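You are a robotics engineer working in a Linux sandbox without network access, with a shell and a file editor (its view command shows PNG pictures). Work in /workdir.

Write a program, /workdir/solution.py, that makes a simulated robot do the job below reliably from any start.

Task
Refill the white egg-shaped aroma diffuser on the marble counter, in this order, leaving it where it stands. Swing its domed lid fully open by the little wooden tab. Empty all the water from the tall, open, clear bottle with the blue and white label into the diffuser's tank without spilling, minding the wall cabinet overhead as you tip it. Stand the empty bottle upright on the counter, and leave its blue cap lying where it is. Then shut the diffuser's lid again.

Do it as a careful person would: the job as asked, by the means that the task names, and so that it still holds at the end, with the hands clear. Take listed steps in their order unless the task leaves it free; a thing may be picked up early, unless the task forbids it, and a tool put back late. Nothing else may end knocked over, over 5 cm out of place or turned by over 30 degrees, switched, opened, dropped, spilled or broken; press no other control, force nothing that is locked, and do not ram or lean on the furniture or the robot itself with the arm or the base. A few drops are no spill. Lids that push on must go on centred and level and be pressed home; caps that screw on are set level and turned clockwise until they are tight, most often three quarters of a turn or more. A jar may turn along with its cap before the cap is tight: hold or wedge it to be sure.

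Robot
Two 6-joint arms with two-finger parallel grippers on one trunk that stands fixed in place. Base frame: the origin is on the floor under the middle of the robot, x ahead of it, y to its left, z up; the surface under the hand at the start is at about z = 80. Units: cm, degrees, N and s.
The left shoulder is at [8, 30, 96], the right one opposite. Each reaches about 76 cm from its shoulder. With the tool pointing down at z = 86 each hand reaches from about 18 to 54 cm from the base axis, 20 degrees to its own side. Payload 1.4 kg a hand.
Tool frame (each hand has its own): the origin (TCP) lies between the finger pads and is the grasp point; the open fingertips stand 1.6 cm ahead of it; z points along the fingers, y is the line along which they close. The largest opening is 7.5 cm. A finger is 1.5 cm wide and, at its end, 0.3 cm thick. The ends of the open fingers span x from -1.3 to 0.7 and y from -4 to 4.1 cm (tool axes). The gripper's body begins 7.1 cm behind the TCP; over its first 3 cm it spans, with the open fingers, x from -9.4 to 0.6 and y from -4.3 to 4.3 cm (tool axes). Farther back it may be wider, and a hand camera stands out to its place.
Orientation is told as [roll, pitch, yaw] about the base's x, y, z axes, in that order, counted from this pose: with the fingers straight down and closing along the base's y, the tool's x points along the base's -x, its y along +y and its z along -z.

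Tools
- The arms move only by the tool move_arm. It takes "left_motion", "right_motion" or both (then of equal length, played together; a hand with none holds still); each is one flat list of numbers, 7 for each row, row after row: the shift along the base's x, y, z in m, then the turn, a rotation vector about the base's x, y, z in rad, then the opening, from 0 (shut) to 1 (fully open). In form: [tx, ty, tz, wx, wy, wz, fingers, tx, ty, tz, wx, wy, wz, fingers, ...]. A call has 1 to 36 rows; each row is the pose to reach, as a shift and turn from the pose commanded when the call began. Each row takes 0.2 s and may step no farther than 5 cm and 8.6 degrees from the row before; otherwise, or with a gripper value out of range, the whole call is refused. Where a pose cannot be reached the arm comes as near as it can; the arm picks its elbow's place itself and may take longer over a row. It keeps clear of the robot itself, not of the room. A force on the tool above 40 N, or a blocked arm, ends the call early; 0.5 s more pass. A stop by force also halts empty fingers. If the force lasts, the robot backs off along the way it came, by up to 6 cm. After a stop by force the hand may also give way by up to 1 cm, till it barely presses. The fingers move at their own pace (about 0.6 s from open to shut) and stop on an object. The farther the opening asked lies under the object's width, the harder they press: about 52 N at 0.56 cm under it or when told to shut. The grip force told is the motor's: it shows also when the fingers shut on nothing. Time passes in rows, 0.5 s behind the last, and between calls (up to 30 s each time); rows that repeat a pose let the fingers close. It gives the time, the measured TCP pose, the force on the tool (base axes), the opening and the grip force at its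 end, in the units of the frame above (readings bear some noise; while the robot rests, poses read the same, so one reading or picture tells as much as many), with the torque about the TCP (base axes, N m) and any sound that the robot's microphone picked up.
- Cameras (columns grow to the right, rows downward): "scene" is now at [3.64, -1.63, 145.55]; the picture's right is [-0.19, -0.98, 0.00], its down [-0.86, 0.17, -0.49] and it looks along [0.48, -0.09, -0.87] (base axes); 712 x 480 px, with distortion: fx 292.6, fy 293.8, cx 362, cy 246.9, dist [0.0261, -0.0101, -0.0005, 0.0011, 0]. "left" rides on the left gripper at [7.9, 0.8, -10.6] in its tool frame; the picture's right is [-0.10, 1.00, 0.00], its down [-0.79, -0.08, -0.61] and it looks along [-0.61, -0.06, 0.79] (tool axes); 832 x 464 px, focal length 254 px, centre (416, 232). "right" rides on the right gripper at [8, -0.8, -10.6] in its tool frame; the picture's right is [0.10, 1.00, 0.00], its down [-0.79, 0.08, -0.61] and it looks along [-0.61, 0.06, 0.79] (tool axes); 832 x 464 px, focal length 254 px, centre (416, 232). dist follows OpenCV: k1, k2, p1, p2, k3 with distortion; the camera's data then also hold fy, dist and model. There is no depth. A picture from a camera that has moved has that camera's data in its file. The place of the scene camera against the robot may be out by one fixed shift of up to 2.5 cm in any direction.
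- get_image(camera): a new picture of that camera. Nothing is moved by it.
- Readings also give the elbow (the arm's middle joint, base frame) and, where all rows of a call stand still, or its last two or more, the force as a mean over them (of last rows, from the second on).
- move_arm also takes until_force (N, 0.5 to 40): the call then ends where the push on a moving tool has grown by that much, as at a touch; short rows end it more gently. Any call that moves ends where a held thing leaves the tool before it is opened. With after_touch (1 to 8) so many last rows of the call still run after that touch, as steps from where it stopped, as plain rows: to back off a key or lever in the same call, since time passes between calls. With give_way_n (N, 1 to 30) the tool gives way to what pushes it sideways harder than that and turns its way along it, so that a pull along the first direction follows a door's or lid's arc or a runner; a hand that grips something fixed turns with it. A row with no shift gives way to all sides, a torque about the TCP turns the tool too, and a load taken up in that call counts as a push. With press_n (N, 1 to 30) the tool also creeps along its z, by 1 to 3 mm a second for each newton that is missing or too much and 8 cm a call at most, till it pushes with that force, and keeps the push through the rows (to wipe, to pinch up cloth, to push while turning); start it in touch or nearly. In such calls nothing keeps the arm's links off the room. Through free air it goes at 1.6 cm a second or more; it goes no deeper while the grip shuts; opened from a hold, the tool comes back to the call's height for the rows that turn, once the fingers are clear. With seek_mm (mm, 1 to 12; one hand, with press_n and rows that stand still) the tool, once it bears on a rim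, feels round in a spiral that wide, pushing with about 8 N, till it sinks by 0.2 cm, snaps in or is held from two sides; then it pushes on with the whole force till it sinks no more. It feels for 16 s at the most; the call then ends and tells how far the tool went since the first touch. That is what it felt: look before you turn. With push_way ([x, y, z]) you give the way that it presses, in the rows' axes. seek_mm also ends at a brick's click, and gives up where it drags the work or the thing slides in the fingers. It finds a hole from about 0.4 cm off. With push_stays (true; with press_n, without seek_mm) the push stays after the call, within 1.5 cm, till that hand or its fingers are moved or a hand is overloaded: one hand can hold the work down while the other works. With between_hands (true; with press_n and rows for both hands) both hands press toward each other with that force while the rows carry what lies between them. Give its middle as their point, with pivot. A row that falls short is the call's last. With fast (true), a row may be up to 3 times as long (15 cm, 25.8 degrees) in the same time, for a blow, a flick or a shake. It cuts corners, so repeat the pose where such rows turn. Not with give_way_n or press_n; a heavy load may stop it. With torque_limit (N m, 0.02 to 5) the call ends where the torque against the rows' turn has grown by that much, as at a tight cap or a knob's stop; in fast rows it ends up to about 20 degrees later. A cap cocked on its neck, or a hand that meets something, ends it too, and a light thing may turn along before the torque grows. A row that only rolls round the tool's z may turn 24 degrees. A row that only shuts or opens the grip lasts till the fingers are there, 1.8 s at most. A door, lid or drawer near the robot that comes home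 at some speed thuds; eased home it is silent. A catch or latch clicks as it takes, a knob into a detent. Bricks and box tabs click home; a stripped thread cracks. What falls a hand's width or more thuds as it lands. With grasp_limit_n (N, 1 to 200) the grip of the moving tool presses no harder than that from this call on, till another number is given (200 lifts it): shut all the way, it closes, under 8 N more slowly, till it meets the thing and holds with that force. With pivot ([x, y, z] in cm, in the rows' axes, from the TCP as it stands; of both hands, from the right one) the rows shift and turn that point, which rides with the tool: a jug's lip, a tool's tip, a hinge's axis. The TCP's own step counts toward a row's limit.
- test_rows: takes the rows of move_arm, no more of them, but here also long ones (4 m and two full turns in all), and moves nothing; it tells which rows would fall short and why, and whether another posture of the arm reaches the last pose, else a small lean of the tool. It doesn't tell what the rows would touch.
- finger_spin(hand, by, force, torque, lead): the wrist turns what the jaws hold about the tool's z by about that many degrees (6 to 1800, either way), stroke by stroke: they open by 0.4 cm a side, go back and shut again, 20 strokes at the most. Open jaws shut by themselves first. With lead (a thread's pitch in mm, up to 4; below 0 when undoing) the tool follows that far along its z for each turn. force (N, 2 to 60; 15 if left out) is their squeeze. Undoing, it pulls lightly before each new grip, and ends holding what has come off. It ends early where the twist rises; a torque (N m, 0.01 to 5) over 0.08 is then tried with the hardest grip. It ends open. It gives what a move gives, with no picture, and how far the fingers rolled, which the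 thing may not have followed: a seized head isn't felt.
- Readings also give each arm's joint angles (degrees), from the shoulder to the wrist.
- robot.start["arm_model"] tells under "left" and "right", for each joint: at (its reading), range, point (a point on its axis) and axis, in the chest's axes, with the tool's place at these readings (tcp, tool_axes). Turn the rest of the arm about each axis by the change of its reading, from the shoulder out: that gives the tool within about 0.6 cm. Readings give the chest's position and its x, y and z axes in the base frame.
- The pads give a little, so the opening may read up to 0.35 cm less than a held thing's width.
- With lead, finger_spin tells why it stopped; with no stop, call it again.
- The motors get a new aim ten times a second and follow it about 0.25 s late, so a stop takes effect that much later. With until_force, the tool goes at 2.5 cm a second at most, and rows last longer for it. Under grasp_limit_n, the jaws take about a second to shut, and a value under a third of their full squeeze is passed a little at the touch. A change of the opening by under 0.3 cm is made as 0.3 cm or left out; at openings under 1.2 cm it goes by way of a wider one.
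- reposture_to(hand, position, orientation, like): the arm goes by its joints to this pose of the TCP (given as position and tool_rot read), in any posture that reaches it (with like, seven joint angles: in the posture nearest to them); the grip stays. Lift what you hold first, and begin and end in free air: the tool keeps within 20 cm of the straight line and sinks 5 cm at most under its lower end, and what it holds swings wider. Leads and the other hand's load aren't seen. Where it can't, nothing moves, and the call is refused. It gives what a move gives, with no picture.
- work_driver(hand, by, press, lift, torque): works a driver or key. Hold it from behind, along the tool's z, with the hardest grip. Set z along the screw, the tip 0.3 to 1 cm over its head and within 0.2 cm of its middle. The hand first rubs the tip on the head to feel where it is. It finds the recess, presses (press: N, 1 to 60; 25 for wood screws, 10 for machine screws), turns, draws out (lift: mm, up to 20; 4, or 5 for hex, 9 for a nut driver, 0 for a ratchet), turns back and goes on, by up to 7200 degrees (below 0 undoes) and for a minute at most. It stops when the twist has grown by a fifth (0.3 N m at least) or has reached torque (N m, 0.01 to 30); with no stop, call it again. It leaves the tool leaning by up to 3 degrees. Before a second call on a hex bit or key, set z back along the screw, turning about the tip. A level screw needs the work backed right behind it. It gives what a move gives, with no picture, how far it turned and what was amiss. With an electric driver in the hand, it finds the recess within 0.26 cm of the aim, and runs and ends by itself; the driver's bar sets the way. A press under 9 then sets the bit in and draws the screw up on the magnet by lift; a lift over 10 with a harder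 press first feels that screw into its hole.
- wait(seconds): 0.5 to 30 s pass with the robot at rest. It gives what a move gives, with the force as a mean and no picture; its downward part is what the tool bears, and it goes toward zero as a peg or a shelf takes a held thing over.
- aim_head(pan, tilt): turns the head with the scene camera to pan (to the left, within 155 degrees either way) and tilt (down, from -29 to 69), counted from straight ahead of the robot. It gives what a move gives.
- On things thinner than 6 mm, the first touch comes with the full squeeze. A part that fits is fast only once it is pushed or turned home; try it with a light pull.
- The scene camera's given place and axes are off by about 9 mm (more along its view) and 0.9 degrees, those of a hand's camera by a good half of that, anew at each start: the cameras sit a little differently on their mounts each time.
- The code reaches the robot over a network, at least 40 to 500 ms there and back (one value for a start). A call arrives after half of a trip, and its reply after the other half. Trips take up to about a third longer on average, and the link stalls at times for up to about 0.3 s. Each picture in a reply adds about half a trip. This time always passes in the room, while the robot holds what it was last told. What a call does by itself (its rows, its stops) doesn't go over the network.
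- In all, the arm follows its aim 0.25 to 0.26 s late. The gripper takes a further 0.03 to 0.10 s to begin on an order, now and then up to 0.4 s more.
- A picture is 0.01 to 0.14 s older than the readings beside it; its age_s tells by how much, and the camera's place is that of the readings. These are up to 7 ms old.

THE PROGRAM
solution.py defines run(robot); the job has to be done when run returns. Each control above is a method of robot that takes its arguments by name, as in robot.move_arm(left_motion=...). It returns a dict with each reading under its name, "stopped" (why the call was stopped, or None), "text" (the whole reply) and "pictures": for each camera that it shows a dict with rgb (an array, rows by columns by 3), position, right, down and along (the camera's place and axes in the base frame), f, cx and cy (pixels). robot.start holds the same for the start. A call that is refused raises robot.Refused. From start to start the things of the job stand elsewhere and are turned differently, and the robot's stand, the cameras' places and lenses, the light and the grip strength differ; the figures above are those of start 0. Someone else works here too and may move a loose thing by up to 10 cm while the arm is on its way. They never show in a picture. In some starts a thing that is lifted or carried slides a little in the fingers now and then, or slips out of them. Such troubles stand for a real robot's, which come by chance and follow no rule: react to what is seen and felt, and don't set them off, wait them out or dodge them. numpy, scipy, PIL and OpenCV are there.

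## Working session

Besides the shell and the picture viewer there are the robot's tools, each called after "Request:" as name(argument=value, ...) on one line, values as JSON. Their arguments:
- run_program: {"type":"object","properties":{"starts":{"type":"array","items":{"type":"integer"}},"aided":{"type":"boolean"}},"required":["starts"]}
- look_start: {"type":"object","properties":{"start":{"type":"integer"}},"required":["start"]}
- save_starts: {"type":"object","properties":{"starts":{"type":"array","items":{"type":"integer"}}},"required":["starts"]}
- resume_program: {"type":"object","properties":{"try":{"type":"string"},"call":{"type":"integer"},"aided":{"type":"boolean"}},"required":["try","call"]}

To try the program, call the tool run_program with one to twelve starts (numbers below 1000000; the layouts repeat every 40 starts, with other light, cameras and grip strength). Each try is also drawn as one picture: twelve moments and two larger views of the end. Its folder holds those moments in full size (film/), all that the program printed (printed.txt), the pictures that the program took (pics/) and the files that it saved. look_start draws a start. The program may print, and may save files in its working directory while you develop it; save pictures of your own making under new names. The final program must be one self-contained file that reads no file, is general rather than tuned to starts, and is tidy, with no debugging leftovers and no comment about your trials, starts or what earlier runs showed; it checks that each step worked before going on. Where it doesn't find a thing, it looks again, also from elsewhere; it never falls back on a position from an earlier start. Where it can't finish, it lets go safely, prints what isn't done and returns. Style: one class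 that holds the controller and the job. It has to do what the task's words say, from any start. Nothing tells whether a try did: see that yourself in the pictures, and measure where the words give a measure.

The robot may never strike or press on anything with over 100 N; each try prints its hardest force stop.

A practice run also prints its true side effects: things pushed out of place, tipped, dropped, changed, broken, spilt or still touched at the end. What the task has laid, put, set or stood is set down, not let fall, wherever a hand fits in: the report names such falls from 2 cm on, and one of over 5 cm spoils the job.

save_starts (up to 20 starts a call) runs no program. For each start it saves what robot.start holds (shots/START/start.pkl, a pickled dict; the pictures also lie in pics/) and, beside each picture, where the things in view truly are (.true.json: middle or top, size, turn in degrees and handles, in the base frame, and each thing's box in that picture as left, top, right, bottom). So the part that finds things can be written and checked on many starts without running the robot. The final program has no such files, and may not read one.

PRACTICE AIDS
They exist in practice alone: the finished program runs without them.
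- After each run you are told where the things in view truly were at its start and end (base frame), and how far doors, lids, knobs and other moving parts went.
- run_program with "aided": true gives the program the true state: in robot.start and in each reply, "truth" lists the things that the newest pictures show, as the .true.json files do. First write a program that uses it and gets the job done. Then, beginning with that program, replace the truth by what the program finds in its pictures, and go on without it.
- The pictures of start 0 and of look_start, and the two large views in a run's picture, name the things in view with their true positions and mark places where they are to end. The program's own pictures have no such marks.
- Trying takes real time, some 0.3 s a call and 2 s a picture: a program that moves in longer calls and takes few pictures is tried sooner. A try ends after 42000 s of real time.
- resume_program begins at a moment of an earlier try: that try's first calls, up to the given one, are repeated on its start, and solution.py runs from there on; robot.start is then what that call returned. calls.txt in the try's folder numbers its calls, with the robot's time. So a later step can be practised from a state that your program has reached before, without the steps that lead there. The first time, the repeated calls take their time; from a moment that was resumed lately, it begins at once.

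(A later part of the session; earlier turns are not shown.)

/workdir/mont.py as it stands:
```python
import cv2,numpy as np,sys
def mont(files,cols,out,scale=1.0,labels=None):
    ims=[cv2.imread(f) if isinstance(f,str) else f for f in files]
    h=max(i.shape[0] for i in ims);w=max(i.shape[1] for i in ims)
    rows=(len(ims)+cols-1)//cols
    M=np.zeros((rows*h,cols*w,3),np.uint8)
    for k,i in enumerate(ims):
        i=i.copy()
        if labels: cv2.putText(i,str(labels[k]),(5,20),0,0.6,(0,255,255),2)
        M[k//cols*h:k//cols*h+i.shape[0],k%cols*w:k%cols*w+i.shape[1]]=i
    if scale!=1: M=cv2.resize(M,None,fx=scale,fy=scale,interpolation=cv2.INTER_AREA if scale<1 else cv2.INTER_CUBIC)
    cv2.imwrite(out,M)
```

View /workdir/v/m0.png

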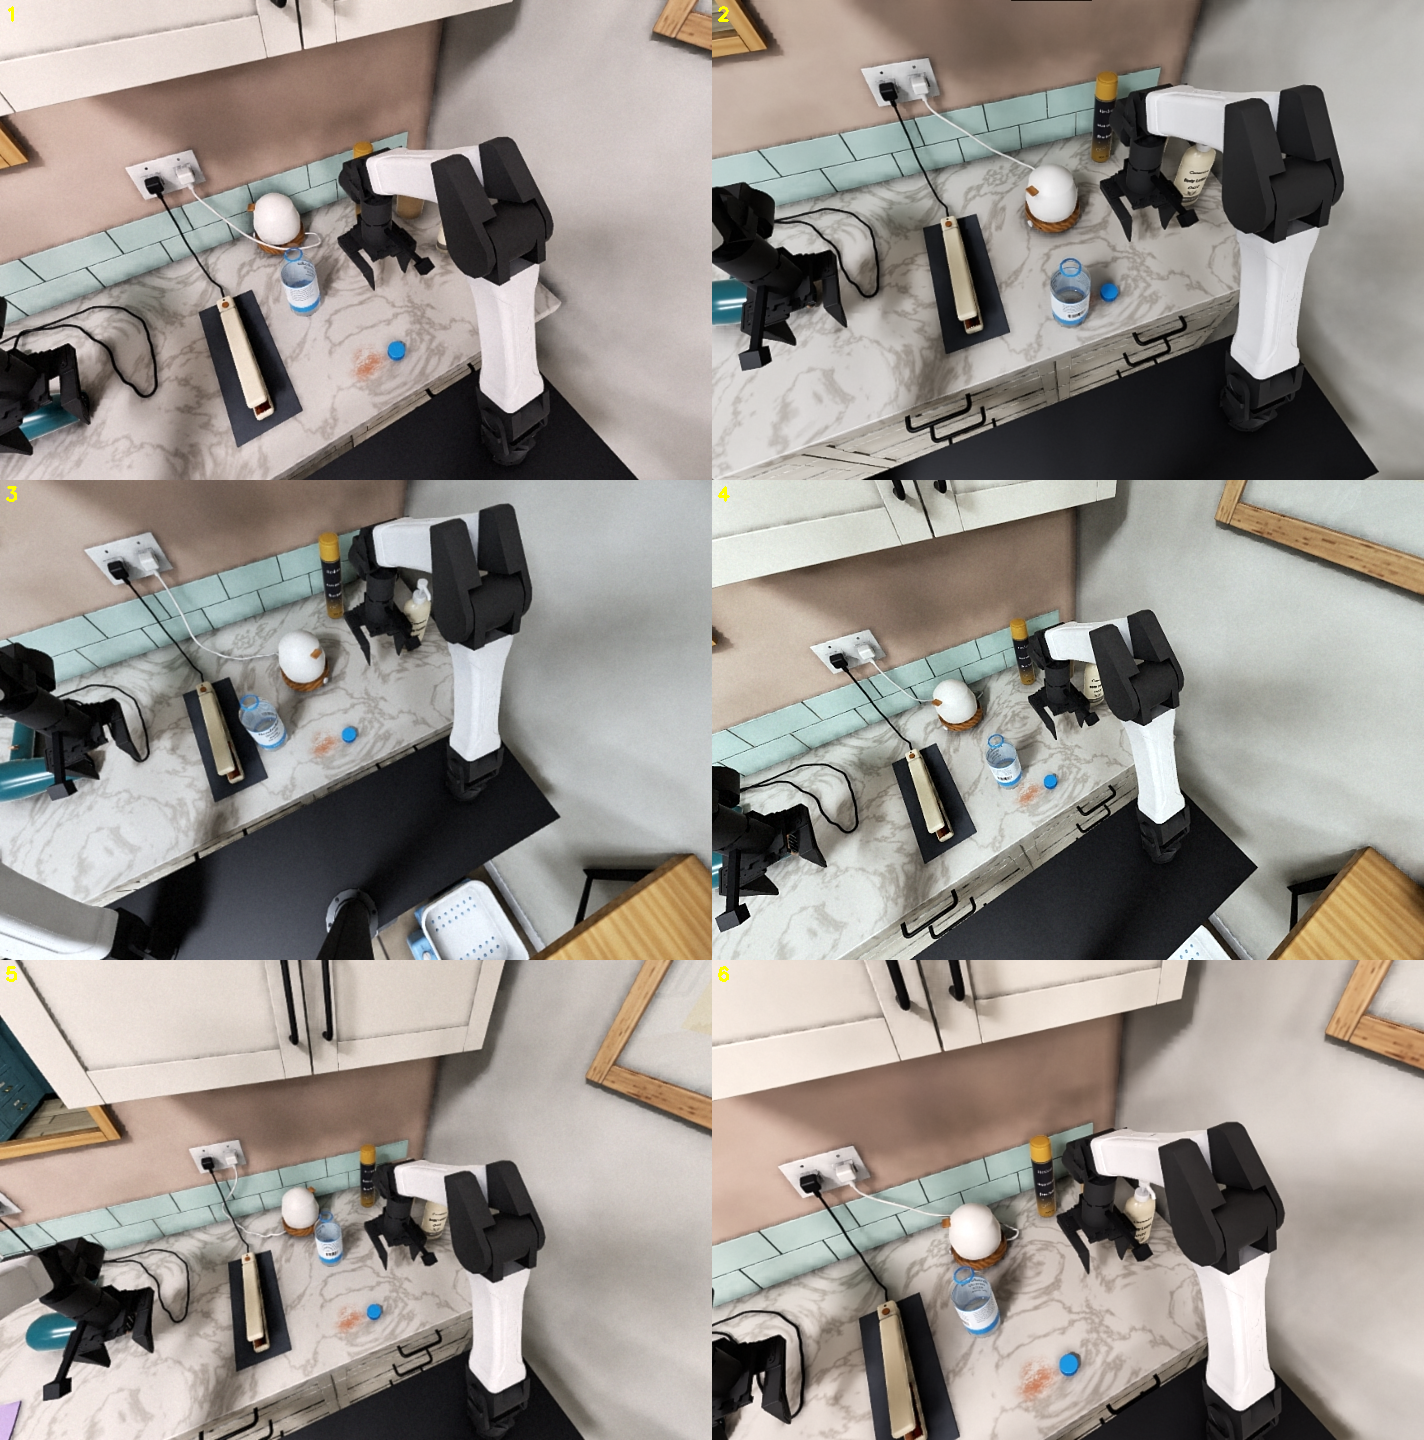

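```bash
cd /workdir; cat > crops.py <<'E'
from mont import *
import json
ims=[]
for s in range(40):
    T={t['name']:t for t in json.load(open(f'shots/{s}/pics/000_scene.true.json'))['things']}
    im=cv2.imread(f'shots/{s}/pics/000_scene.png')
    b=T['aroma diffuser']['box']; cx=(b[0]+b[2])//2; cy=(b[1]+b[3])//2-5
    c=cv2.resize(im[cy-45:cy+45,cx-45:cx+45],None,fx=2.2,fy=2.2,interpolation=cv2.INTER_CUBIC)
    ims.append(c)
mont(ims,8,'v/m.png',labels=range(40))
E
python3 crops.py; python3 - <<'E'
import json
for s in range(0,40):
    T={}
    for c in ['scene','left','right']:
        for t in json.load(open(f'/workdir/shots/{s}/pics/000_{c}.true.json'))['things']:
            T.setdefault(t['name'],t)
    print(s,{k:v['centre'][:2] for k,v in T.items() if 'diffuser' not in k and 'distilled' not in k and 'straightener' not in k and 'dryer' not in k})
E
```

```text
0 {'body lotion bottle': [50.0, -46.5], 'pegs drawer': [47.0, -31.5], 'heat mat': [47.0, 6.5], 'face cloths drawer': [47.0, 18.5], 'make-up brush': [66.0, -42.7]}
1 {'body lotion bottle': [45.0, -51.5], 'pegs drawer': [42.0, -36.5], 'hair spray can': [65.0, -38.5], 'make-up brush': [61.0, -47.7], 'hair spray can cap': [65.0, -38.5], 'heat mat': [42.0, 1.5], 'face cloths drawer': [42.0, 13.5]}
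2 {'body lotion bottle': [50.0, -46.5], 'pegs drawer': [47.0, -31.5], 'heat mat': [47.0, 6.5], 'face cloths drawer': [47.0, 18.5], 'make-up brush': [66.0, -42.7]}
3 {'body lotion bottle': [45.0, -41.5], 'body lotion bottle pump': [44.2, -41.4], 'heat mat': [42.0, 11.5], 'make-up brush': [59.8, -41.7], 'brush pot': [61.0, -40.5], 'pegs drawer': [42.0, -26.5], 'hair spray can': [65.0, -28.5]}
4 {'body lotion bottle': [50.0, -46.5], 'pegs drawer': [47.0, -31.5], 'heat mat': [47.0, 6.5], 'face cloths drawer': [47.0, 18.5], 'make-up brush': [64.8, -46.7], 'hair spray can': [70.0, -33.5], 'brush pot': [66.0, -45.5]}
5 {'body lotion bottle': [50.0, -46.5], 'pegs drawer': [47.0, -31.5], 'heat mat': [47.0, 6.5], 'face cloths drawer': [47.0, 18.5], 'make-up brush': [66.0, -42.7], 'hair spray can': [70.0, -33.5]}
6 {'body lotion bottle': [45.0, -41.5], 'body lotion bottle pump': [44.2, -41.4], 'heat mat': [42.0, 11.5], 'make-up brush': [59.8, -41.7], 'brush pot': [61.0, -40.5], 'pegs drawer': [42.0, -26.5], 'hair spray can': [65.0, -28.5]}
7 {'body lotion bottle': [45.0, -41.5], 'body lotion bottle pump': [44.2, -41.4], 'heat mat': [42.0, 11.5], 'make-up brush': [59.8, -41.7], 'brush pot': [61.0, -40.5], 'pegs drawer': [42.0, -26.5], 'hair spray can': [65.0, -28.5]}
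8 {'body lotion bottle': [45.0, -41.5], 'body lotion bottle pump': [44.2, -41.4], 'heat mat': [42.0, 11.5], 'make-up brush': [59.8, -41.7], 'brush pot': [61.0, -40.5], 'pegs drawer': [42.0, -26.5], 'hair spray can': [65.0, -28.5], 'face cloths drawer': [42.0, 23.5]}
9 {'hair spray can': [65.0, -38.5], 'make-up brush': [61.0, -47.7], 'body lotion bottle': [45.0, -51.5], 'brush pot': [61.0, -50.5], 'pegs drawer': [42.0, -36.5], 'face cloths drawer': [42.0, 13.5]}
10 {'body lotion bottle': [50.0, -46.5], 'pegs drawer': [47.0, -31.5], 'heat mat': [47.0, 6.5], 'face cloths drawer': [47.0, 18.5], 'make-up brush': [66.0, -42.7], 'hair spray can': [70.0, -33.5]}
11 {'body lotion bottle': [45.0, -41.5], 'body lotion bottle pump': [44.2, -41.4], 'heat mat': [42.0, 11.5], 'make-up brush': [59.8, -41.7], 'brush pot': [61.0, -40.5], 'pegs drawer': [42.0, -26.5], 'hair spray can': [65.0, -28.5], 'face cloths drawer': [42.0, 23.5]}
12 {'body lotion bottle': [50.0, -46.5], 'pegs drawer': [47.0, -31.5], 'heat mat': [47.0, 6.5], 'face cloths drawer': [47.0, 18.5], 'make-up brush': [66.0, -42.7], 'hair spray can': [70.0, -33.5]}
13 {'body lotion bottle': [50.0, -46.5], 'pegs drawer': [47.0, -31.5], 'heat mat': [47.0, 6.5], 'face cloths drawer': [47.0, 18.5], 'make-up brush': [64.8, -46.7], 'hair spray can': [70.0, -33.5], 'brush pot': [66.0, -45.5]}
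14 {'body lotion bottle': [45.0, -41.5], 'body lotion bottle pump': [44.2, -41.4], 'heat mat': [42.0, 11.5], 'make-up brush': [59.8, -41.7], 'brush pot': [61.0, -40.5], 'pegs drawer': [42.0, -26.5], 'hair spray can': [65.0, -28.5]}
15 {'body lotion bottle': [50.0, -46.5], 'pegs drawer': [47.0, -31.5], 'heat mat': [47.0, 6.5], 'face cloths drawer': [47.0, 18.5], 'make-up brush': [66.0, -42.7], 'hair spray can': [70.0, -33.5]}
16 {'body lotion bottle': [45.0, -46.5], 'make-up brush': [61.0, -42.7], 'pegs drawer': [42.0, -31.5], 'heat mat': [42.0, 6.5], 'hair spray can': [65.0, -33.5], 'brush pot': [61.0, -45.5]}
17 {'body lotion bottle': [45.0, -36.5], 'heat mat': [42.0, 16.5], 'face cloths drawer': [42.0, 28.5], 'pegs drawer': [42.0, -21.5], 'make-up brush': [61.0, -32.7]}
18 {'body lotion bottle': [50.0, -46.5], 'pegs drawer': [47.0, -31.5], 'heat mat': [47.0, 6.5], 'face cloths drawer': [47.0, 18.5], 'make-up brush': [66.0, -42.7], 'hair spray can': [70.0, -33.5]}
19 {'body lotion bottle': [45.0, -41.5], 'body lotion bottle pump': [44.2, -41.4], 'heat mat': [42.0, 11.5], 'make-up brush': [59.8, -41.7], 'pegs drawer': [42.0, -26.5], 'hair spray can': [65.0, -28.5], 'face cloths drawer': [42.0, 23.5]}
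20 {'body lotion bottle': [50.0, -46.5], 'pegs drawer': [47.0, -31.5], 'heat mat': [47.0, 6.5], 'face cloths drawer': [47.0, 18.5], 'make-up brush': [66.0, -42.7], 'hair spray can': [70.0, -33.5]}
21 {'body lotion bottle': [45.0, -41.5], 'body lotion bottle pump': [44.2, -41.4], 'heat mat': [42.0, 11.5], 'make-up brush': [61.0, -37.7], 'brush pot': [61.0, -40.5], 'pegs drawer': [42.0, -26.5], 'hair spray can': [65.0, -28.5]}
22 {'body lotion bottle': [50.0, -46.5], 'pegs drawer': [47.0, -31.5], 'heat mat': [47.0, 6.5], 'face cloths drawer': [47.0, 18.5], 'make-up brush': [64.8, -46.7], 'hair spray can': [70.0, -33.5]}
23 {'body lotion bottle': [45.0, -41.5], 'body lotion bottle pump': [44.2, -41.4], 'heat mat': [42.0, 11.5], 'make-up brush': [59.8, -41.7], 'brush pot': [61.0, -40.5], 'pegs drawer': [42.0, -26.5], 'hair spray can': [65.0, -28.5], 'face cloths drawer': [42.0, 23.5]}
24 {'body lotion bottle': [45.0, -46.5], 'make-up brush': [61.0, -42.7], 'pegs drawer': [42.0, -31.5], 'heat mat': [42.0, 6.5], 'hair spray can': [65.0, -33.5], 'brush pot': [61.0, -45.5]}
25 {'body lotion bottle': [45.0, -41.5], 'body lotion bottle pump': [44.2, -41.4], 'heat mat': [42.0, 11.5], 'make-up brush': [59.8, -41.7], 'brush pot': [61.0, -40.5], 'pegs drawer': [42.0, -26.5], 'hair spray can': [65.0, -28.5], 'face cloths drawer': [42.0, 23.5]}
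26 {'body lotion bottle': [45.0, -41.5], 'body lotion bottle pump': [44.2, -41.4], 'heat mat': [42.0, 11.5], 'make-up brush': [59.8, -41.7], 'brush pot': [61.0, -40.5], 'pegs drawer': [42.0, -26.5], 'hair spray can': [65.0, -28.5]}
27 {'body lotion bottle': [50.0, -46.5], 'pegs drawer': [47.0, -31.5], 'heat mat': [47.0, 6.5], 'face cloths drawer': [47.0, 18.5], 'make-up brush': [66.0, -42.7], 'hair spray can': [70.0, -33.5]}
28 {'body lotion bottle': [45.0, -41.5], 'body lotion bottle pump': [44.2, -41.4], 'heat mat': [42.0, 11.5], 'make-up brush': [59.8, -41.7], 'brush pot': [61.0, -40.5], 'pegs drawer': [42.0, -26.5], 'hair spray can': [65.0, -28.5], 'face cloths drawer': [42.0, 23.5]}
29 {'body lotion bottle': [45.0, -41.5], 'body lotion bottle pump': [44.2, -41.4], 'heat mat': [42.0, 11.5], 'make-up brush': [59.8, -41.7], 'brush pot': [61.0, -40.5], 'pegs drawer': [42.0, -26.5], 'hair spray can': [65.0, -28.5], 'face cloths drawer': [42.0, 23.5]}
30 {'body lotion bottle': [50.0, -46.5], 'pegs drawer': [47.0, -31.5], 'heat mat': [47.0, 6.5], 'face cloths drawer': [47.0, 18.5], 'make-up brush': [66.0, -42.7]}
31 {'body lotion bottle': [45.0, -41.5], 'body lotion bottle pump': [44.2, -41.4], 'heat mat': [42.0, 11.5], 'make-up brush': [59.8, -41.7], 'brush pot': [61.0, -40.5], 'pegs drawer': [42.0, -26.5], 'hair spray can': [65.0, -28.5], 'face cloths drawer': [42.0, 23.5]}
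32 {'body lotion bottle': [50.0, -46.5], 'pegs drawer': [47.0, -31.5], 'heat mat': [47.0, 6.5], 'face cloths drawer': [47.0, 18.5], 'make-up brush': [64.8, -46.7], 'hair spray can': [70.0, -33.5]}
33 {'body lotion bottle': [45.0, -41.5], 'body lotion bottle pump': [44.2, -41.4], 'heat mat': [42.0, 11.5], 'make-up brush': [59.8, -41.7], 'brush pot': [61.0, -40.5], 'pegs drawer': [42.0, -26.5], 'hair spray can': [65.0, -28.5], 'face cloths drawer': [42.0, 23.5]}
34 {'body lotion bottle': [50.0, -46.5], 'pegs drawer': [47.0, -31.5], 'heat mat': [47.0, 6.5], 'face cloths drawer': [47.0, 18.5], 'make-up brush': [66.0, -42.7]}
35 {'body lotion bottle': [45.0, -41.5], 'body lotion bottle pump': [44.2, -41.4], 'heat mat': [42.0, 11.5], 'make-up brush': [59.8, -41.7], 'brush pot': [61.0, -40.5], 'pegs drawer': [42.0, -26.5], 'hair spray can': [65.0, -28.5], 'face cloths drawer': [42.0, 23.5]}
36 {'body lotion bottle': [50.0, -46.5], 'pegs drawer': [47.0, -31.5], 'heat mat': [47.0, 6.5], 'face cloths drawer': [47.0, 18.5], 'make-up brush': [64.8, -46.7], 'hair spray can': [70.0, -33.5], 'brush pot': [66.0, -45.5]}
37 {'body lotion bottle': [45.0, -41.5], 'body lotion bottle pump': [44.2, -41.4], 'heat mat': [42.0, 11.5], 'make-up brush': [59.8, -41.7], 'brush pot': [61.0, -40.5], 'pegs drawer': [42.0, -26.5], 'hair spray can': [65.0, -28.5]}
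38 {'body lotion bottle': [45.0, -41.5], 'body lotion bottle pump': [44.2, -41.4], 'heat mat': [42.0, 11.5], 'make-up brush': [59.8, -41.7], 'brush pot': [61.0, -40.5], 'pegs drawer': [42.0, -26.5], 'hair spray can': [65.0, -28.5], 'face cloths drawer': [42.0, 23.5]}
39 {'body lotion bottle': [45.0, -36.5], 'heat mat': [42.0, 16.5], 'face cloths drawer': [42.0, 28.5], 'pegs drawer': [42.0, -21.5]}
```

View /workdir/v/m.png

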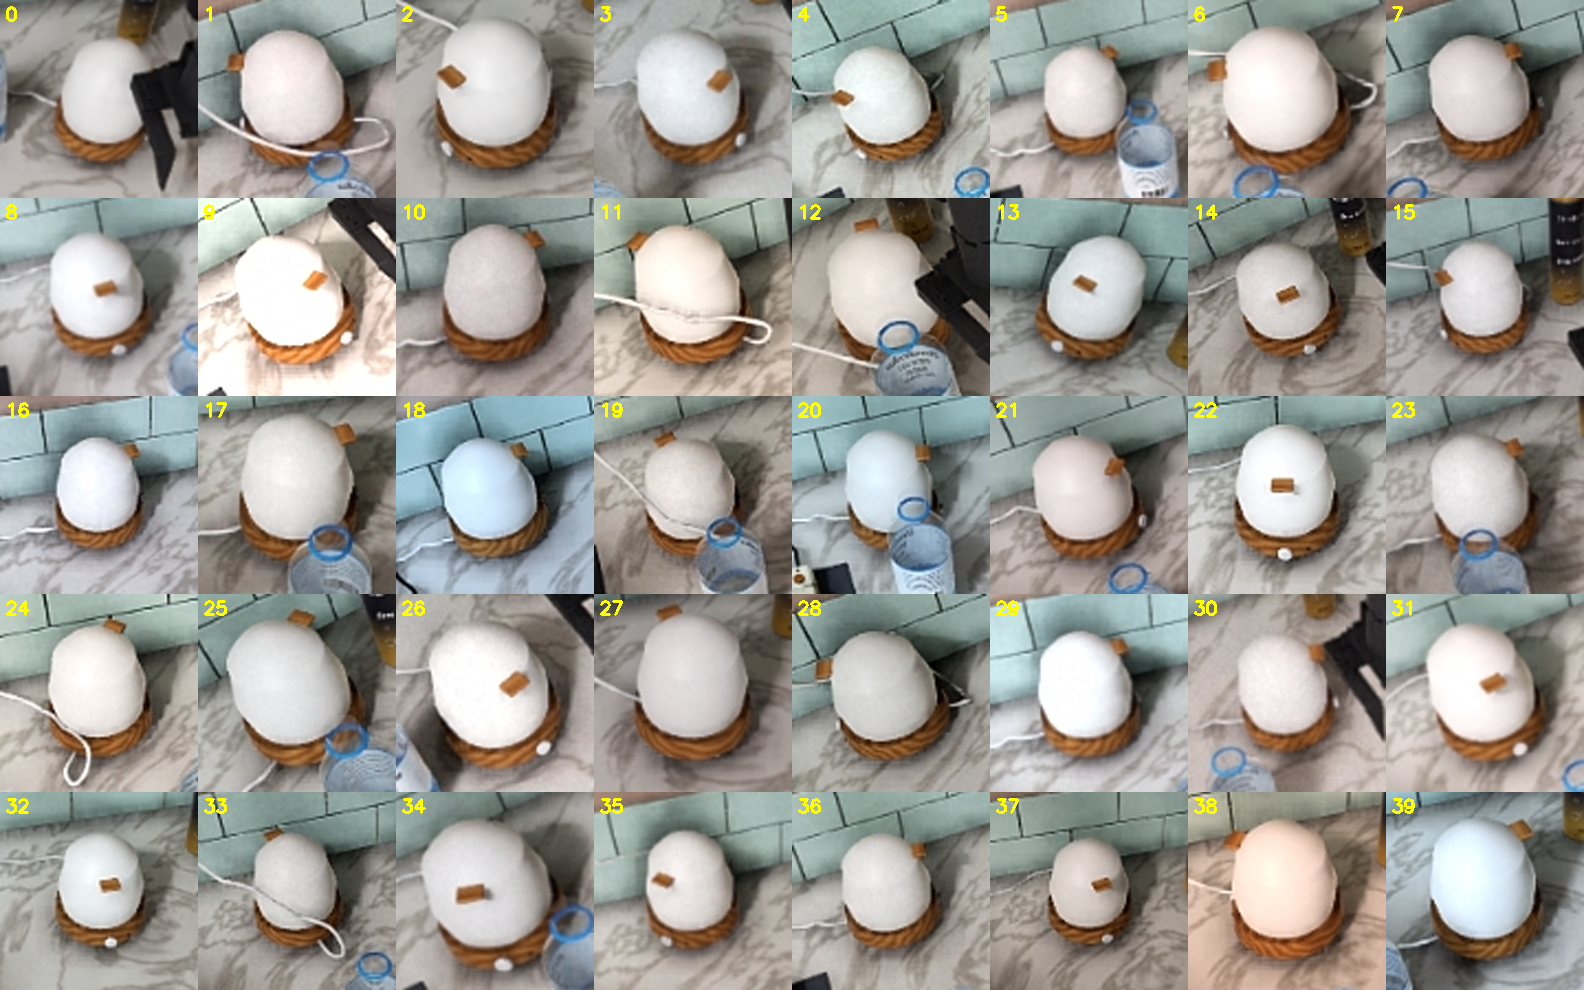

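```bash
cd /workdir; mkdir -p dev; cat > dev/kin.py <<'E'
import numpy as np, math, pickle
from scipy.spatial.transform import Rotation as Rot
R0=np.diag([-1.,1.,-1.])
def rpy2R(rpy): return Rot.from_euler('xyz',rpy,degrees=True).as_matrix()@R0
def R2rpy(R): return Rot.from_matrix(R@R0).as_euler('xyz',degrees=True)
def rx(a): c,s=math.cos(a),math.sin(a); return np.array([[1,0,0],[0,c,-s],[0,s,c]])
def ry(a): c,s=math.cos(a),math.sin(a); return np.array([[c,0,s],[0,1,0],[-s,0,c]])
def rz(a): c,s=math.cos(a),math.sin(a); return np.array([[c,-s,0],[s,c,0],[0,0,1]])
def toolR(az,down,roll=0):
    "tool z heading az, pitched down by `down`, rolled about z (deg); roll 0 has the camera below/behind"
    return rz(math.radians(az))@ry(math.radians(down-90))@R0@rz(math.radians(roll))
class Dev:
    def __init__(s,robot):
        s.r=robot; s.last=robot.start; s.n=0
        s.cmd={h:[np.array(robot.start[h+'_position']),rpy2R(robot.start[h+'_tool_rot'])] for h in('left','right')}
        s.g={'left':1.,'right':1.}
        s.log=[]
    def pose(s,h): return np.array(s.last[h+'_position']),rpy2R(s.last[h+'_tool_rot'])
    def rec(s,tag,rep):
        if 'left_position' in rep: s.last=rep
        s.log.append((tag,rep,{h:[x.copy() for x in v] for h,v in s.cmd.items()}))
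        return rep
    def path(s,h,poses,g=None,step=3.,astep=7.,hold=0,**kw):
        if g is not None: s.g[h]=g
        p0,Ra=s.cmd[h]; pts=[]
        for p,R in poses:
            p=np.array(p,float); w=Rot.from_matrix(R@Ra.T).as_rotvec()
            n=max(1,int(math.ceil(max(np.linalg.norm(p-p0)/step,np.degrees(np.linalg.norm(w))/astep))))
            for i in range(1,n+1): pts.append((p0+(p-p0)*i/n,Rot.from_rotvec(w*i/n).as_matrix()@Ra))
            p0,Ra=p,R
        pts+=[pts[-1]]*hold
        for k in range(0,len(pts),24):
            c=pts[k:k+24]; p0,Ra=s.cmd[h]; rows=[]
            for p,R in c: rows+=list((p-p0)/100)+list(Rot.from_matrix(R@Ra.T).as_rotvec())+[s.g[h]]
            rep=s.r.move_arm(**{h+'_motion':[float(x) for x in rows]},**kw)
            s.cmd[h]=list(c[-1]); s.rec('move',rep)
            if rep['stopped']:
                print('STOP',rep['stopped']); s.cmd[h]=list(s.pose(h)); break
        return rep
    def go(s,h,p,R,**kw): return s.path(h,[(p,R)],**kw)
    def pic(s,c): return s.rec('pic',s.r.get_image(camera=c))
    def head(s,p,t): return s.rec('head',s.r.aim_head(pan=p,tilt=t))
    def save(s): pickle.dump(s.log,open('log.pkl','wb'))
E
cat > dev/e1.py <<'E'
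def run(robot):
    d=Dev(robot)
    r=d.head(-10,25); print(r['text']); print(list(r),list(r['pictures']))
    r=d.pic('scene'); print(r['text']); print(list(r),list(r['pictures']))
    d.head(-10,50)
    r=d.go('right',[36,-30,104],toolR(0,90)); print(r['text']); print(list(r),list(r['pictures']))
    r=d.go('left',[36,30,104],toolR(0,90))
    # show the grippers to the scene camera and to each other
    r=d.go('right',[40,-8,112],toolR(60,0)); print(r['text'])
    d.head(-25,40); d.pic('scene')
    r=d.go('left',[44,10,116],toolR(-60,20)); print(r['text'])
    d.pic('left'); d.pic('right')
    r=d.go('right',[40,-8,112],toolR(60,0,90)); print(r['text'])
    d.pic('scene'); d.pic('left')
    r=d.go('right',[40,-8,112],toolR(60,0,90),g=0,hold=3); print(r['text'])
    d.pic('scene'); d.pic('left'); d.pic('right')
    r=d.go('right',[40,-8,112],toolR(60,0,-90),g=0,hold=3); print(r['text'])
    d.pic('scene'); d.pic('left'); d.pic('right')
    r=d.go('right',[44,-27,104],toolR(10,50,0),g=1); print(r['text'])
    d.pic('right')
    r=d.go('right',[45,-27,99],toolR(10,30,0),g=1); print(r['text'])
    d.pic('right')
    r=d.go('right',[45,-14,101],toolR(25,20,0),g=1); print(r['text'])
    d.pic('right')
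    d.save()
E
cat dev/kin.py dev/e1.py > solution.py
```

```text
(no output)
```

Request:
run_program(starts=[0], aided=true)

```text
start 0: the program ran to its end; ended at 45 s after 29 calls; force stops 0; side effects: none; picture: runs/003_start0/film.png
truly, at the start (base frame, cm): aroma diffuser lid middle [54.3, -24.4, 92.0], turned to -0.0 degrees (shut 0.0, open 105.0); distilled water bottle middle [56.5, -8.5, 89.4], turned 68.0 degrees; aroma diffuser middle [54.4, -24.3, 85.5], turned -37.0 degrees; aroma diffuser key middle [50.5, -29.4, 82.0], slid to -0.0 (shut 0.0, open 0.3); distilled water bottle cap middle [33.0, -20.0, 80.8], turned 90.0 degrees; body lotion bottle middle [50.0, -46.5, 88.7], turned -100.0 degrees; hair dryer middle [58.5, 41.5, 83.4], turned -99.0 degrees; straightener arm middle [45.2, 6.5, 85.1], turned to 9.0 degrees (shut 0.0, open 9.0); pegs drawer middle [47.0, -31.5, 63.9], slid to 0.0 (shut 0.0, open 39.0); heat mat middle [47.0, 6.5, 80.2], turned -90.0 degrees; hair straightener middle [47.3, 6.5, 82.1], turned -90.0 degrees; face cloths drawer middle [47.0, 18.5, 63.9], slid to 0.0 (shut 0.0, open 39.0); make-up brush middle [66.0, -42.7, 88.4], turned 85.0 degrees; make-up brush middle [64.8, -46.7, 87.4], turned -169.0 degrees; straightener key middle [58.0, 6.5, 84.1], slid to -0.0 (shut 0.0, open 0.3); hair dryer cord middle [68.2, 37.1, 82.2]
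truly, at the end (base frame, cm): aroma diffuser lid middle [54.3, -24.4, 92.0], turned to -0.0 degrees (shut 0.0, open 105.0); distilled water bottle middle [56.5, -8.5, 89.4], turned 68.0 degrees; aroma diffuser middle [54.4, -24.3, 85.5], turned -37.0 degrees; distilled water bottle cap middle [33.0, -20.0, 80.8], turned 90.0 degrees; straightener arm middle [45.2, 6.5, 85.1], turned to 9.0 degrees (shut 0.0, open 9.0); hair straightener middle [47.3, 6.5, 82.1], turned -90.0 degrees; heat mat middle [47.0, 6.5, 80.2], turned -90.0 degrees; aroma diffuser cord middle [68.5, -4.8, 86.4]; straightener key middle [58.0, 6.5, 84.1], slid to -0.0 (shut 0.0, open 0.3); hair spray can cap middle [70.0, -33.5, 100.0], turned -95.0 degrees; body lotion bottle pump middle [49.2, -46.4, 99.7], slid to -0.0 (shut 0.0, open 1.4); hair spray can middle [70.0, -33.5, 89.8], turned -95.0 degrees; hair straightener plug middle [77.6, 9.5, 102.2], turned -90.0 degrees; body lotion bottle middle [50.0, -46.5, 88.7], turned -100.0 degrees; aroma diffuser plug middle [77.6, 3.5, 102.2], turned -90.0 degrees; make-up brush middle [66.0, -42.7, 88.4], turned 85.0 degrees
truly, parts that move: aroma diffuser lid turns from 0 (shut) to 105 (open) degrees: -0 at the start, -0 to -0 on the way, -0 at the end; aroma diffuser key slides from 0 (shut) to 3 (open) mm: -0 at the start, -0 to -0 on the way, -0 at the end; straightener arm turns from 0 (shut) to 9 (open) degrees: 9 at the start, 9 to 9 on the way, 9 at the end; pegs drawer slides from 0 (shut) to 390 (open) mm: 0 at the start, 0 to 0 on the way, 0 at the end; face cloths drawer slides from 0 (shut) to 390 (open) mm: 0 at the start, 0 to 0 on the way, 0 at the end; straightener key slides from 0 (shut) to 3 (open) mm: -0 at the start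, -0 to -0 on the way, -0 at the end; body lotion bottle pump slides from 0 (shut) to 14 (open) mm: -0 at the start, -0 to -0 on the way, -0 at the end
ool's z of: [200.0, -20.0]
chest position: [-0.0, 0.0, 96.0]
chest axes: [[1.0, 0.0, 0.0], [0.0, 1.0, 0.0], [0.0, 0.0, 1.0]]
head pan, tilt: [-25.1, 39.9]
clock: 39.8
left_position: [44.47, 10.17, 114.05]
left_tool_rot: [-0.8, -70.1, -58.8]
left_contact_force: [2.8, -1.0, 2.3]
left_torque: [0.02, 0.06, 0.06]
left_gripper_width: 7.5
left_grasp_force: 0.1
left_joint angles: [13.7, -2.3, 0.0, 94.9, 25.0, 47.5, -19.1]
left_elbow: [6.9, 29.8, 122.38]
right_position: [44.13, -26.96, 102.52]
right_tool_rot: [-0.5, -40.4, 10.6]
right_contact_force: [-2.4, 1.3, -1.3]
right_torque: [-0.05, -0.03, -0.04]
right_gripper_width: 7.5
right_grasp_force: 0.1
right_joint angles: [3.4, -2.5, 0.0, 103.3, 38.9, 85.8, -5.5]
right_elbow: [6.9, -29.89, 122.42]
right joints allow a turn about the tool's z of: [130.0, -110.0]
chest position: [-0.0, 0.0, 96.0]
chest axes: [[1.0, 0.0, 0.0], [0.0, 1.0, 0.0], [0.0, 0.0, 1.0]]
head pan, tilt: [-25.1, 39.9]
clock: 41.8
left_position: [44.46, 10.17, 114.05]
left_tool_rot: [-0.8, -70.1, -58.8]
left_contact_force: [1.9, -0.3, 1.2]
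left_torque: [0.0, 0.06, 0.07]
left_gripper_width: 7.5
left_grasp_force: 0.1
left_joint angles: [13.7, -2.3, 0.0, 94.9, 25.0, 47.5, -19.1]
left_elbow: [6.9, 29.8, 122.38]
right_position: [45.4, -26.95, 97.42]
right_tool_rot: [-0.5, -59.7, 10.4]
right_contact_force: [4.9, 0.0, 1.5]
right_torque: [-0.05, 0.16, -0.02]
right_gripper_width: 7.5
right_grasp_force: 0.0
right_joint angles: [2.1, -10.0, 0.0, 133.8, -3.2, 83.4, -4.2]
right_elbow: [3.4, -30.09, 121.99]
right joints allow a turn about the tool's z of: [120.0, -110.0]
chest position: [-0.0, 0.0, 96.0]
chest axes: [[1.0, 0.0, 0.0], [0.0, 1.0, 0.0], [0.0, 0.0, 1.0]]
head pan, tilt: [-25.1, 39.9]
clock: 44.1
left_position: [44.46, 10.17, 114.05]
left_tool_rot: [-0.8, -70.1, -58.8]
left_contact_force: [2.9, -0.1, 0.7]
left_torque: [0.04, 0.05, 0.05]
left_gripper_width: 7.5
left_grasp_force: 0.1
left_joint angles: [13.7, -2.3, 0.0, 94.9, 25.0, 47.5, -19.1]
left_elbow: [6.9, 29.8, 122.38]
right_position: [45.24, -14.14, 99.29]
right_tool_rot: [0.0, -69.8, 25.2]
right_contact_force: [-1.2, -0.5, 1.1]
right_torque: [-0.04, 0.11, 0.05]
right_gripper_width: 7.5
right_grasp_force: 0.1
right_joint angles: [20.4, -7.9, 0.0, 136.0, -17.8, 85.5, -1.6]
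right_elbow: [4.48, -30.6, 122.09]
right joints allow a turn about the tool's z of: [120.0, -110.0]
chest position: [-0.0, 0.0, 96.0]
chest axes: [[1.0, 0.0, 0.0], [0.0, 1.0, 0.0], [0.0, 0.0, 1.0]]
head pan, tilt: [-25.1, 39.9]
```

```bash
cd /workdir; ls runs/003_start0 runs/003_start0/pics | head -120 | tr '\n' ' '; cat runs/003_start0/calls.txt | cut -c1-150 | head -8; head -62 runs/003_start0/printed.txt | cut -c1-400
```

```text
runs/003_start0: calls.txt film film.png log.pkl pics printed.txt solution.py  runs/003_start0/pics: 000_left.json 000_left.png 000_right.json 000_right.png 000_scene.json 000_scene.png 002_scene.json 002_scene.png 010_scene.json 010_scene.png 012_left.json 012_left.png 013_right.json 013_right.png 016_scene.json 016_scene.png 017_left.json 017_left.png 019_scene.json 019_scene.png 020_left.json 020_left.png 021_right.json 021_right.png 025_scene.json 025_scene.png 026_left.json 026_left.png 027_right.json 027_right.png 030_right.json 030_right.png 032_right.json 032_right.png 034_right.json 034_right.png 1 1.6 s aim_head
2 2.0 s get_image
3 3.8 s aim_head
4 5.8 s move_arm
5 7.9 s move_arm
6 11.9 s move_arm
7 13.4 s aim_head
8 13.8 s get_image
clock: 1.6
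left_position: [39.72, 29.76, 88.47]
left_tool_rot: [-0.4, -0.1, -0.5]
left_contact_force: [-0.3, 0.7, -0.3]
left_torque: [0.0, -0.01, 0.0]
left_gripper_width: 7.5
left_grasp_force: 0.0
left_joint angles: [0.3, 26.8, 0.0, 93.3, 59.9, 89.6, -0.3]
left_elbow: [19.91, 29.9, 119.6]
right_position: [39.64, -30.27, 88.42]
right_tool_rot: [-0.4, 0.1, 0.0]
right_contact_force: [0.8, 0.5, 0.6]
right_torque: [-0.02, 0.03, 0.0]
right_gripper_width: 7.5
right_grasp_force: 0.1
right_joint angles: [-0.2, 26.7, 0.0, 93.5, 59.8, 90.4, -0.2]
right_elbow: [19.9, -30.1, 119.58]
chest position: [-0.0, 0.0, 96.0]
chest axes: [[1.0, 0.0, 0.0], [0.0, 1.0, 0.0], [0.0, 0.0, 1.0]]
head pan, tilt: [-10.0, 25.1]
['stopped', 'text', 'clock', 'left_position', 'left_tool_rot', 'left_contact_force', 'left_torque', 'left_gripper_width', 'left_grasp_force', 'left_joint angles', 'left_elbow', 'right_position', 'right_tool_rot', 'right_contact_force', 'right_torque', 'right_gripper_width', 'right_grasp_force', 'right_joint angles', 'right_elbow', 'chest position', 'chest axes', 'head pan, tilt', 'truth', 'picture
taken
['stopped', 'text', 'taken', 'truth', 'pictures'] ['scene']
clock: 5.8
left_position: [39.72, 29.76, 88.47]
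left_tool_rot: [-0.4, -0.1, -0.5]
left_contact_force: [-0.2, 0.2, -0.2]
left_torque: [-0.01, 0.03, -0.02]
left_gripper_width: 7.5
left_grasp_force: 0.1
left_joint angles: [0.3, 26.8, 0.0, 93.3, 59.9, 89.6, -0.3]
left_elbow: [19.91, 29.9, 119.6]
right_position: [36.39, -30.01, 101.73]
right_tool_rot: [-0.2, 0.7, 0.0]
right_contact_force: [-0.1, -0.3, -2.3]
right_torque: [-0.02, -0.04, 0.01]
right_gripper_width: 7.5
right_grasp_force: 0.0
right_joint angles: [0.1, 18.3, 0.0, 74.9, 87.5, 90.2, 0.1]
right_elbow: [16.3, -30.0, 121.11]
right hand out of reach, approached as far as the arm can: row 6 (row 6: joint 4 at its end (1 is at the shoulder); short by 1.6 cm and 0.0 degrees)
right joints allow a turn about the tool's z of: [120.0, -120.0]
chest position: [-0.0, 0.0, 96.0]
chest axes: [[1.0, 0.0, 0.0], [0.0, 1.0, 0.0], [0.0, 0.0, 1.0]]
head pan, tilt: [-10.0, 50.0]
['stopped', 'text', 'clock', 'left_position', 'left_tool_rot', 'left_contact_force', 'left_torque', 'left_gripper_width', 'left_grasp_force', 'left_joint angles', 'left_elbow', 'right_position', 'right_tool_rot', 'right_contact_force', 'right_torque', 'right_gripper_width', 'right_grasp_force', 'right_joint angles', 'right_elbow', 'right hand out of reach, approached as far as the arm can', "right
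clock: 11.9
left_position: [36.4, 29.87, 101.9]
left_tool_rot: [-0.2, 0.2, -0.2]
left_contact_force: [-0.7, -0.6, -3.2]
left_torque: [-0.06, -0.02, 0.02]
left_gripper_width: 7.5
left_grasp_force: 0.2
left_joint angles: [0.2, 17.9, 0.0, 74.9, 87.3, 89.8, 0.0]
left_elbow: [16.09, 30.0, 121.1]
right_position: [40.38, -8.08, 110.6]
right_tool_rot: [-161.7, -89.5, -138.7]
right_contact_force: [-0.2, -0.9, -0.4]
right_torque: [0.05, 0.01, -0.08]
right_gripper_width: 7.5
right_grasp_force: 0.1
right_joint angles: [16.2, -14.7, 0.0, 134.0, -30.0, 46.7, 0.3]
```

View /workdir/runs/003_start0/film.png

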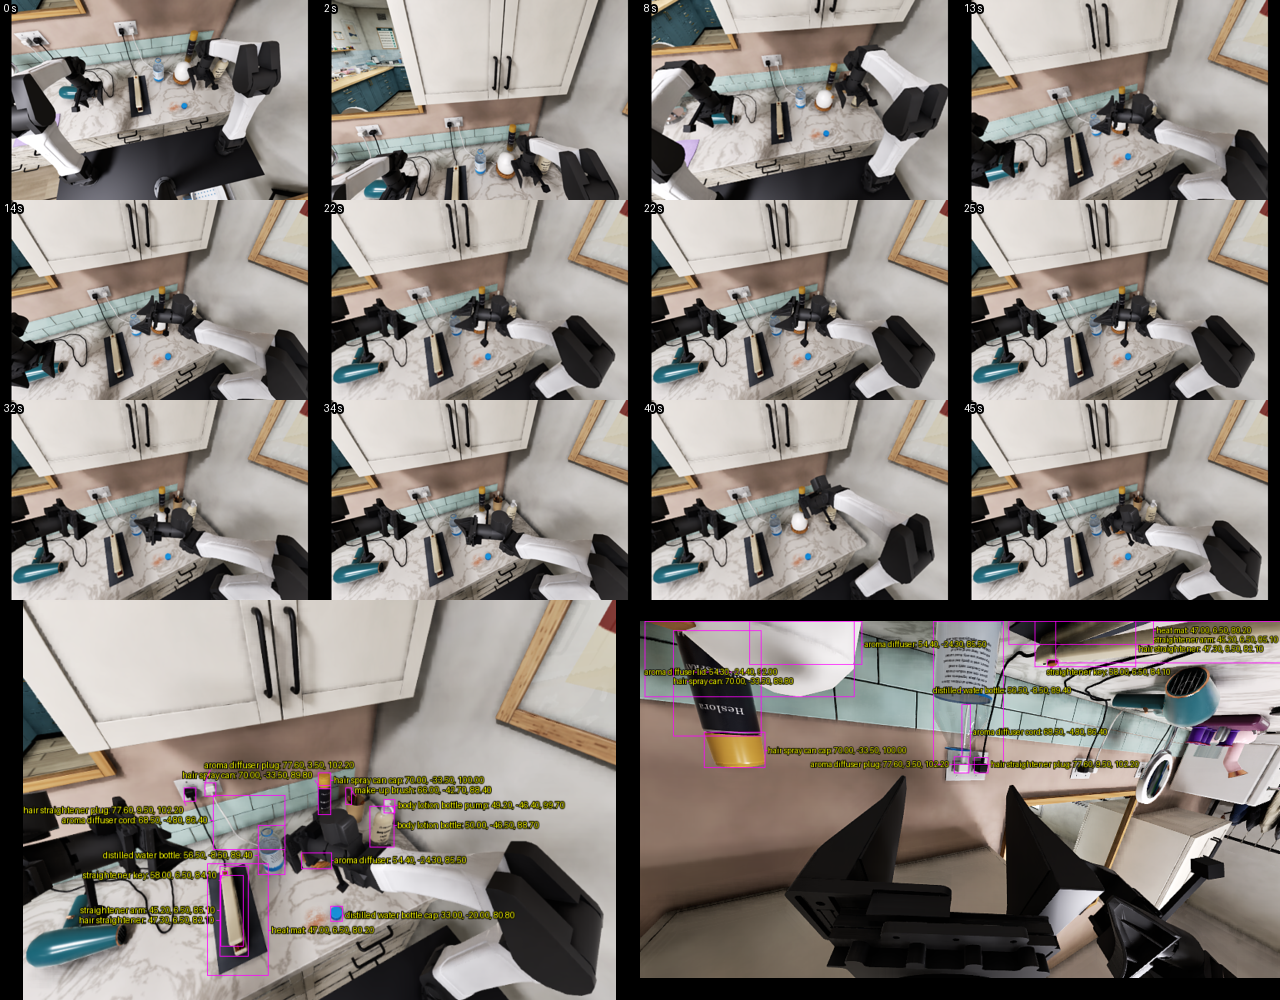

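```bash
cd /workdir; python3 -c "
from mont import *
P='runs/003_start0/pics/'
n=['012_left','013_right','017_left','020_left','021_right','026_left','030_right','032_right']
mont([P+x+'.png' for x in n],2,'v/m.png',labels=n)
n=['002_scene','010_scene','016_scene','025_scene']
mont([P+x+'.png' for x in n],2,'v/m1.png',labels=n,scale=1.2)
"
```

```text
(no output)
```

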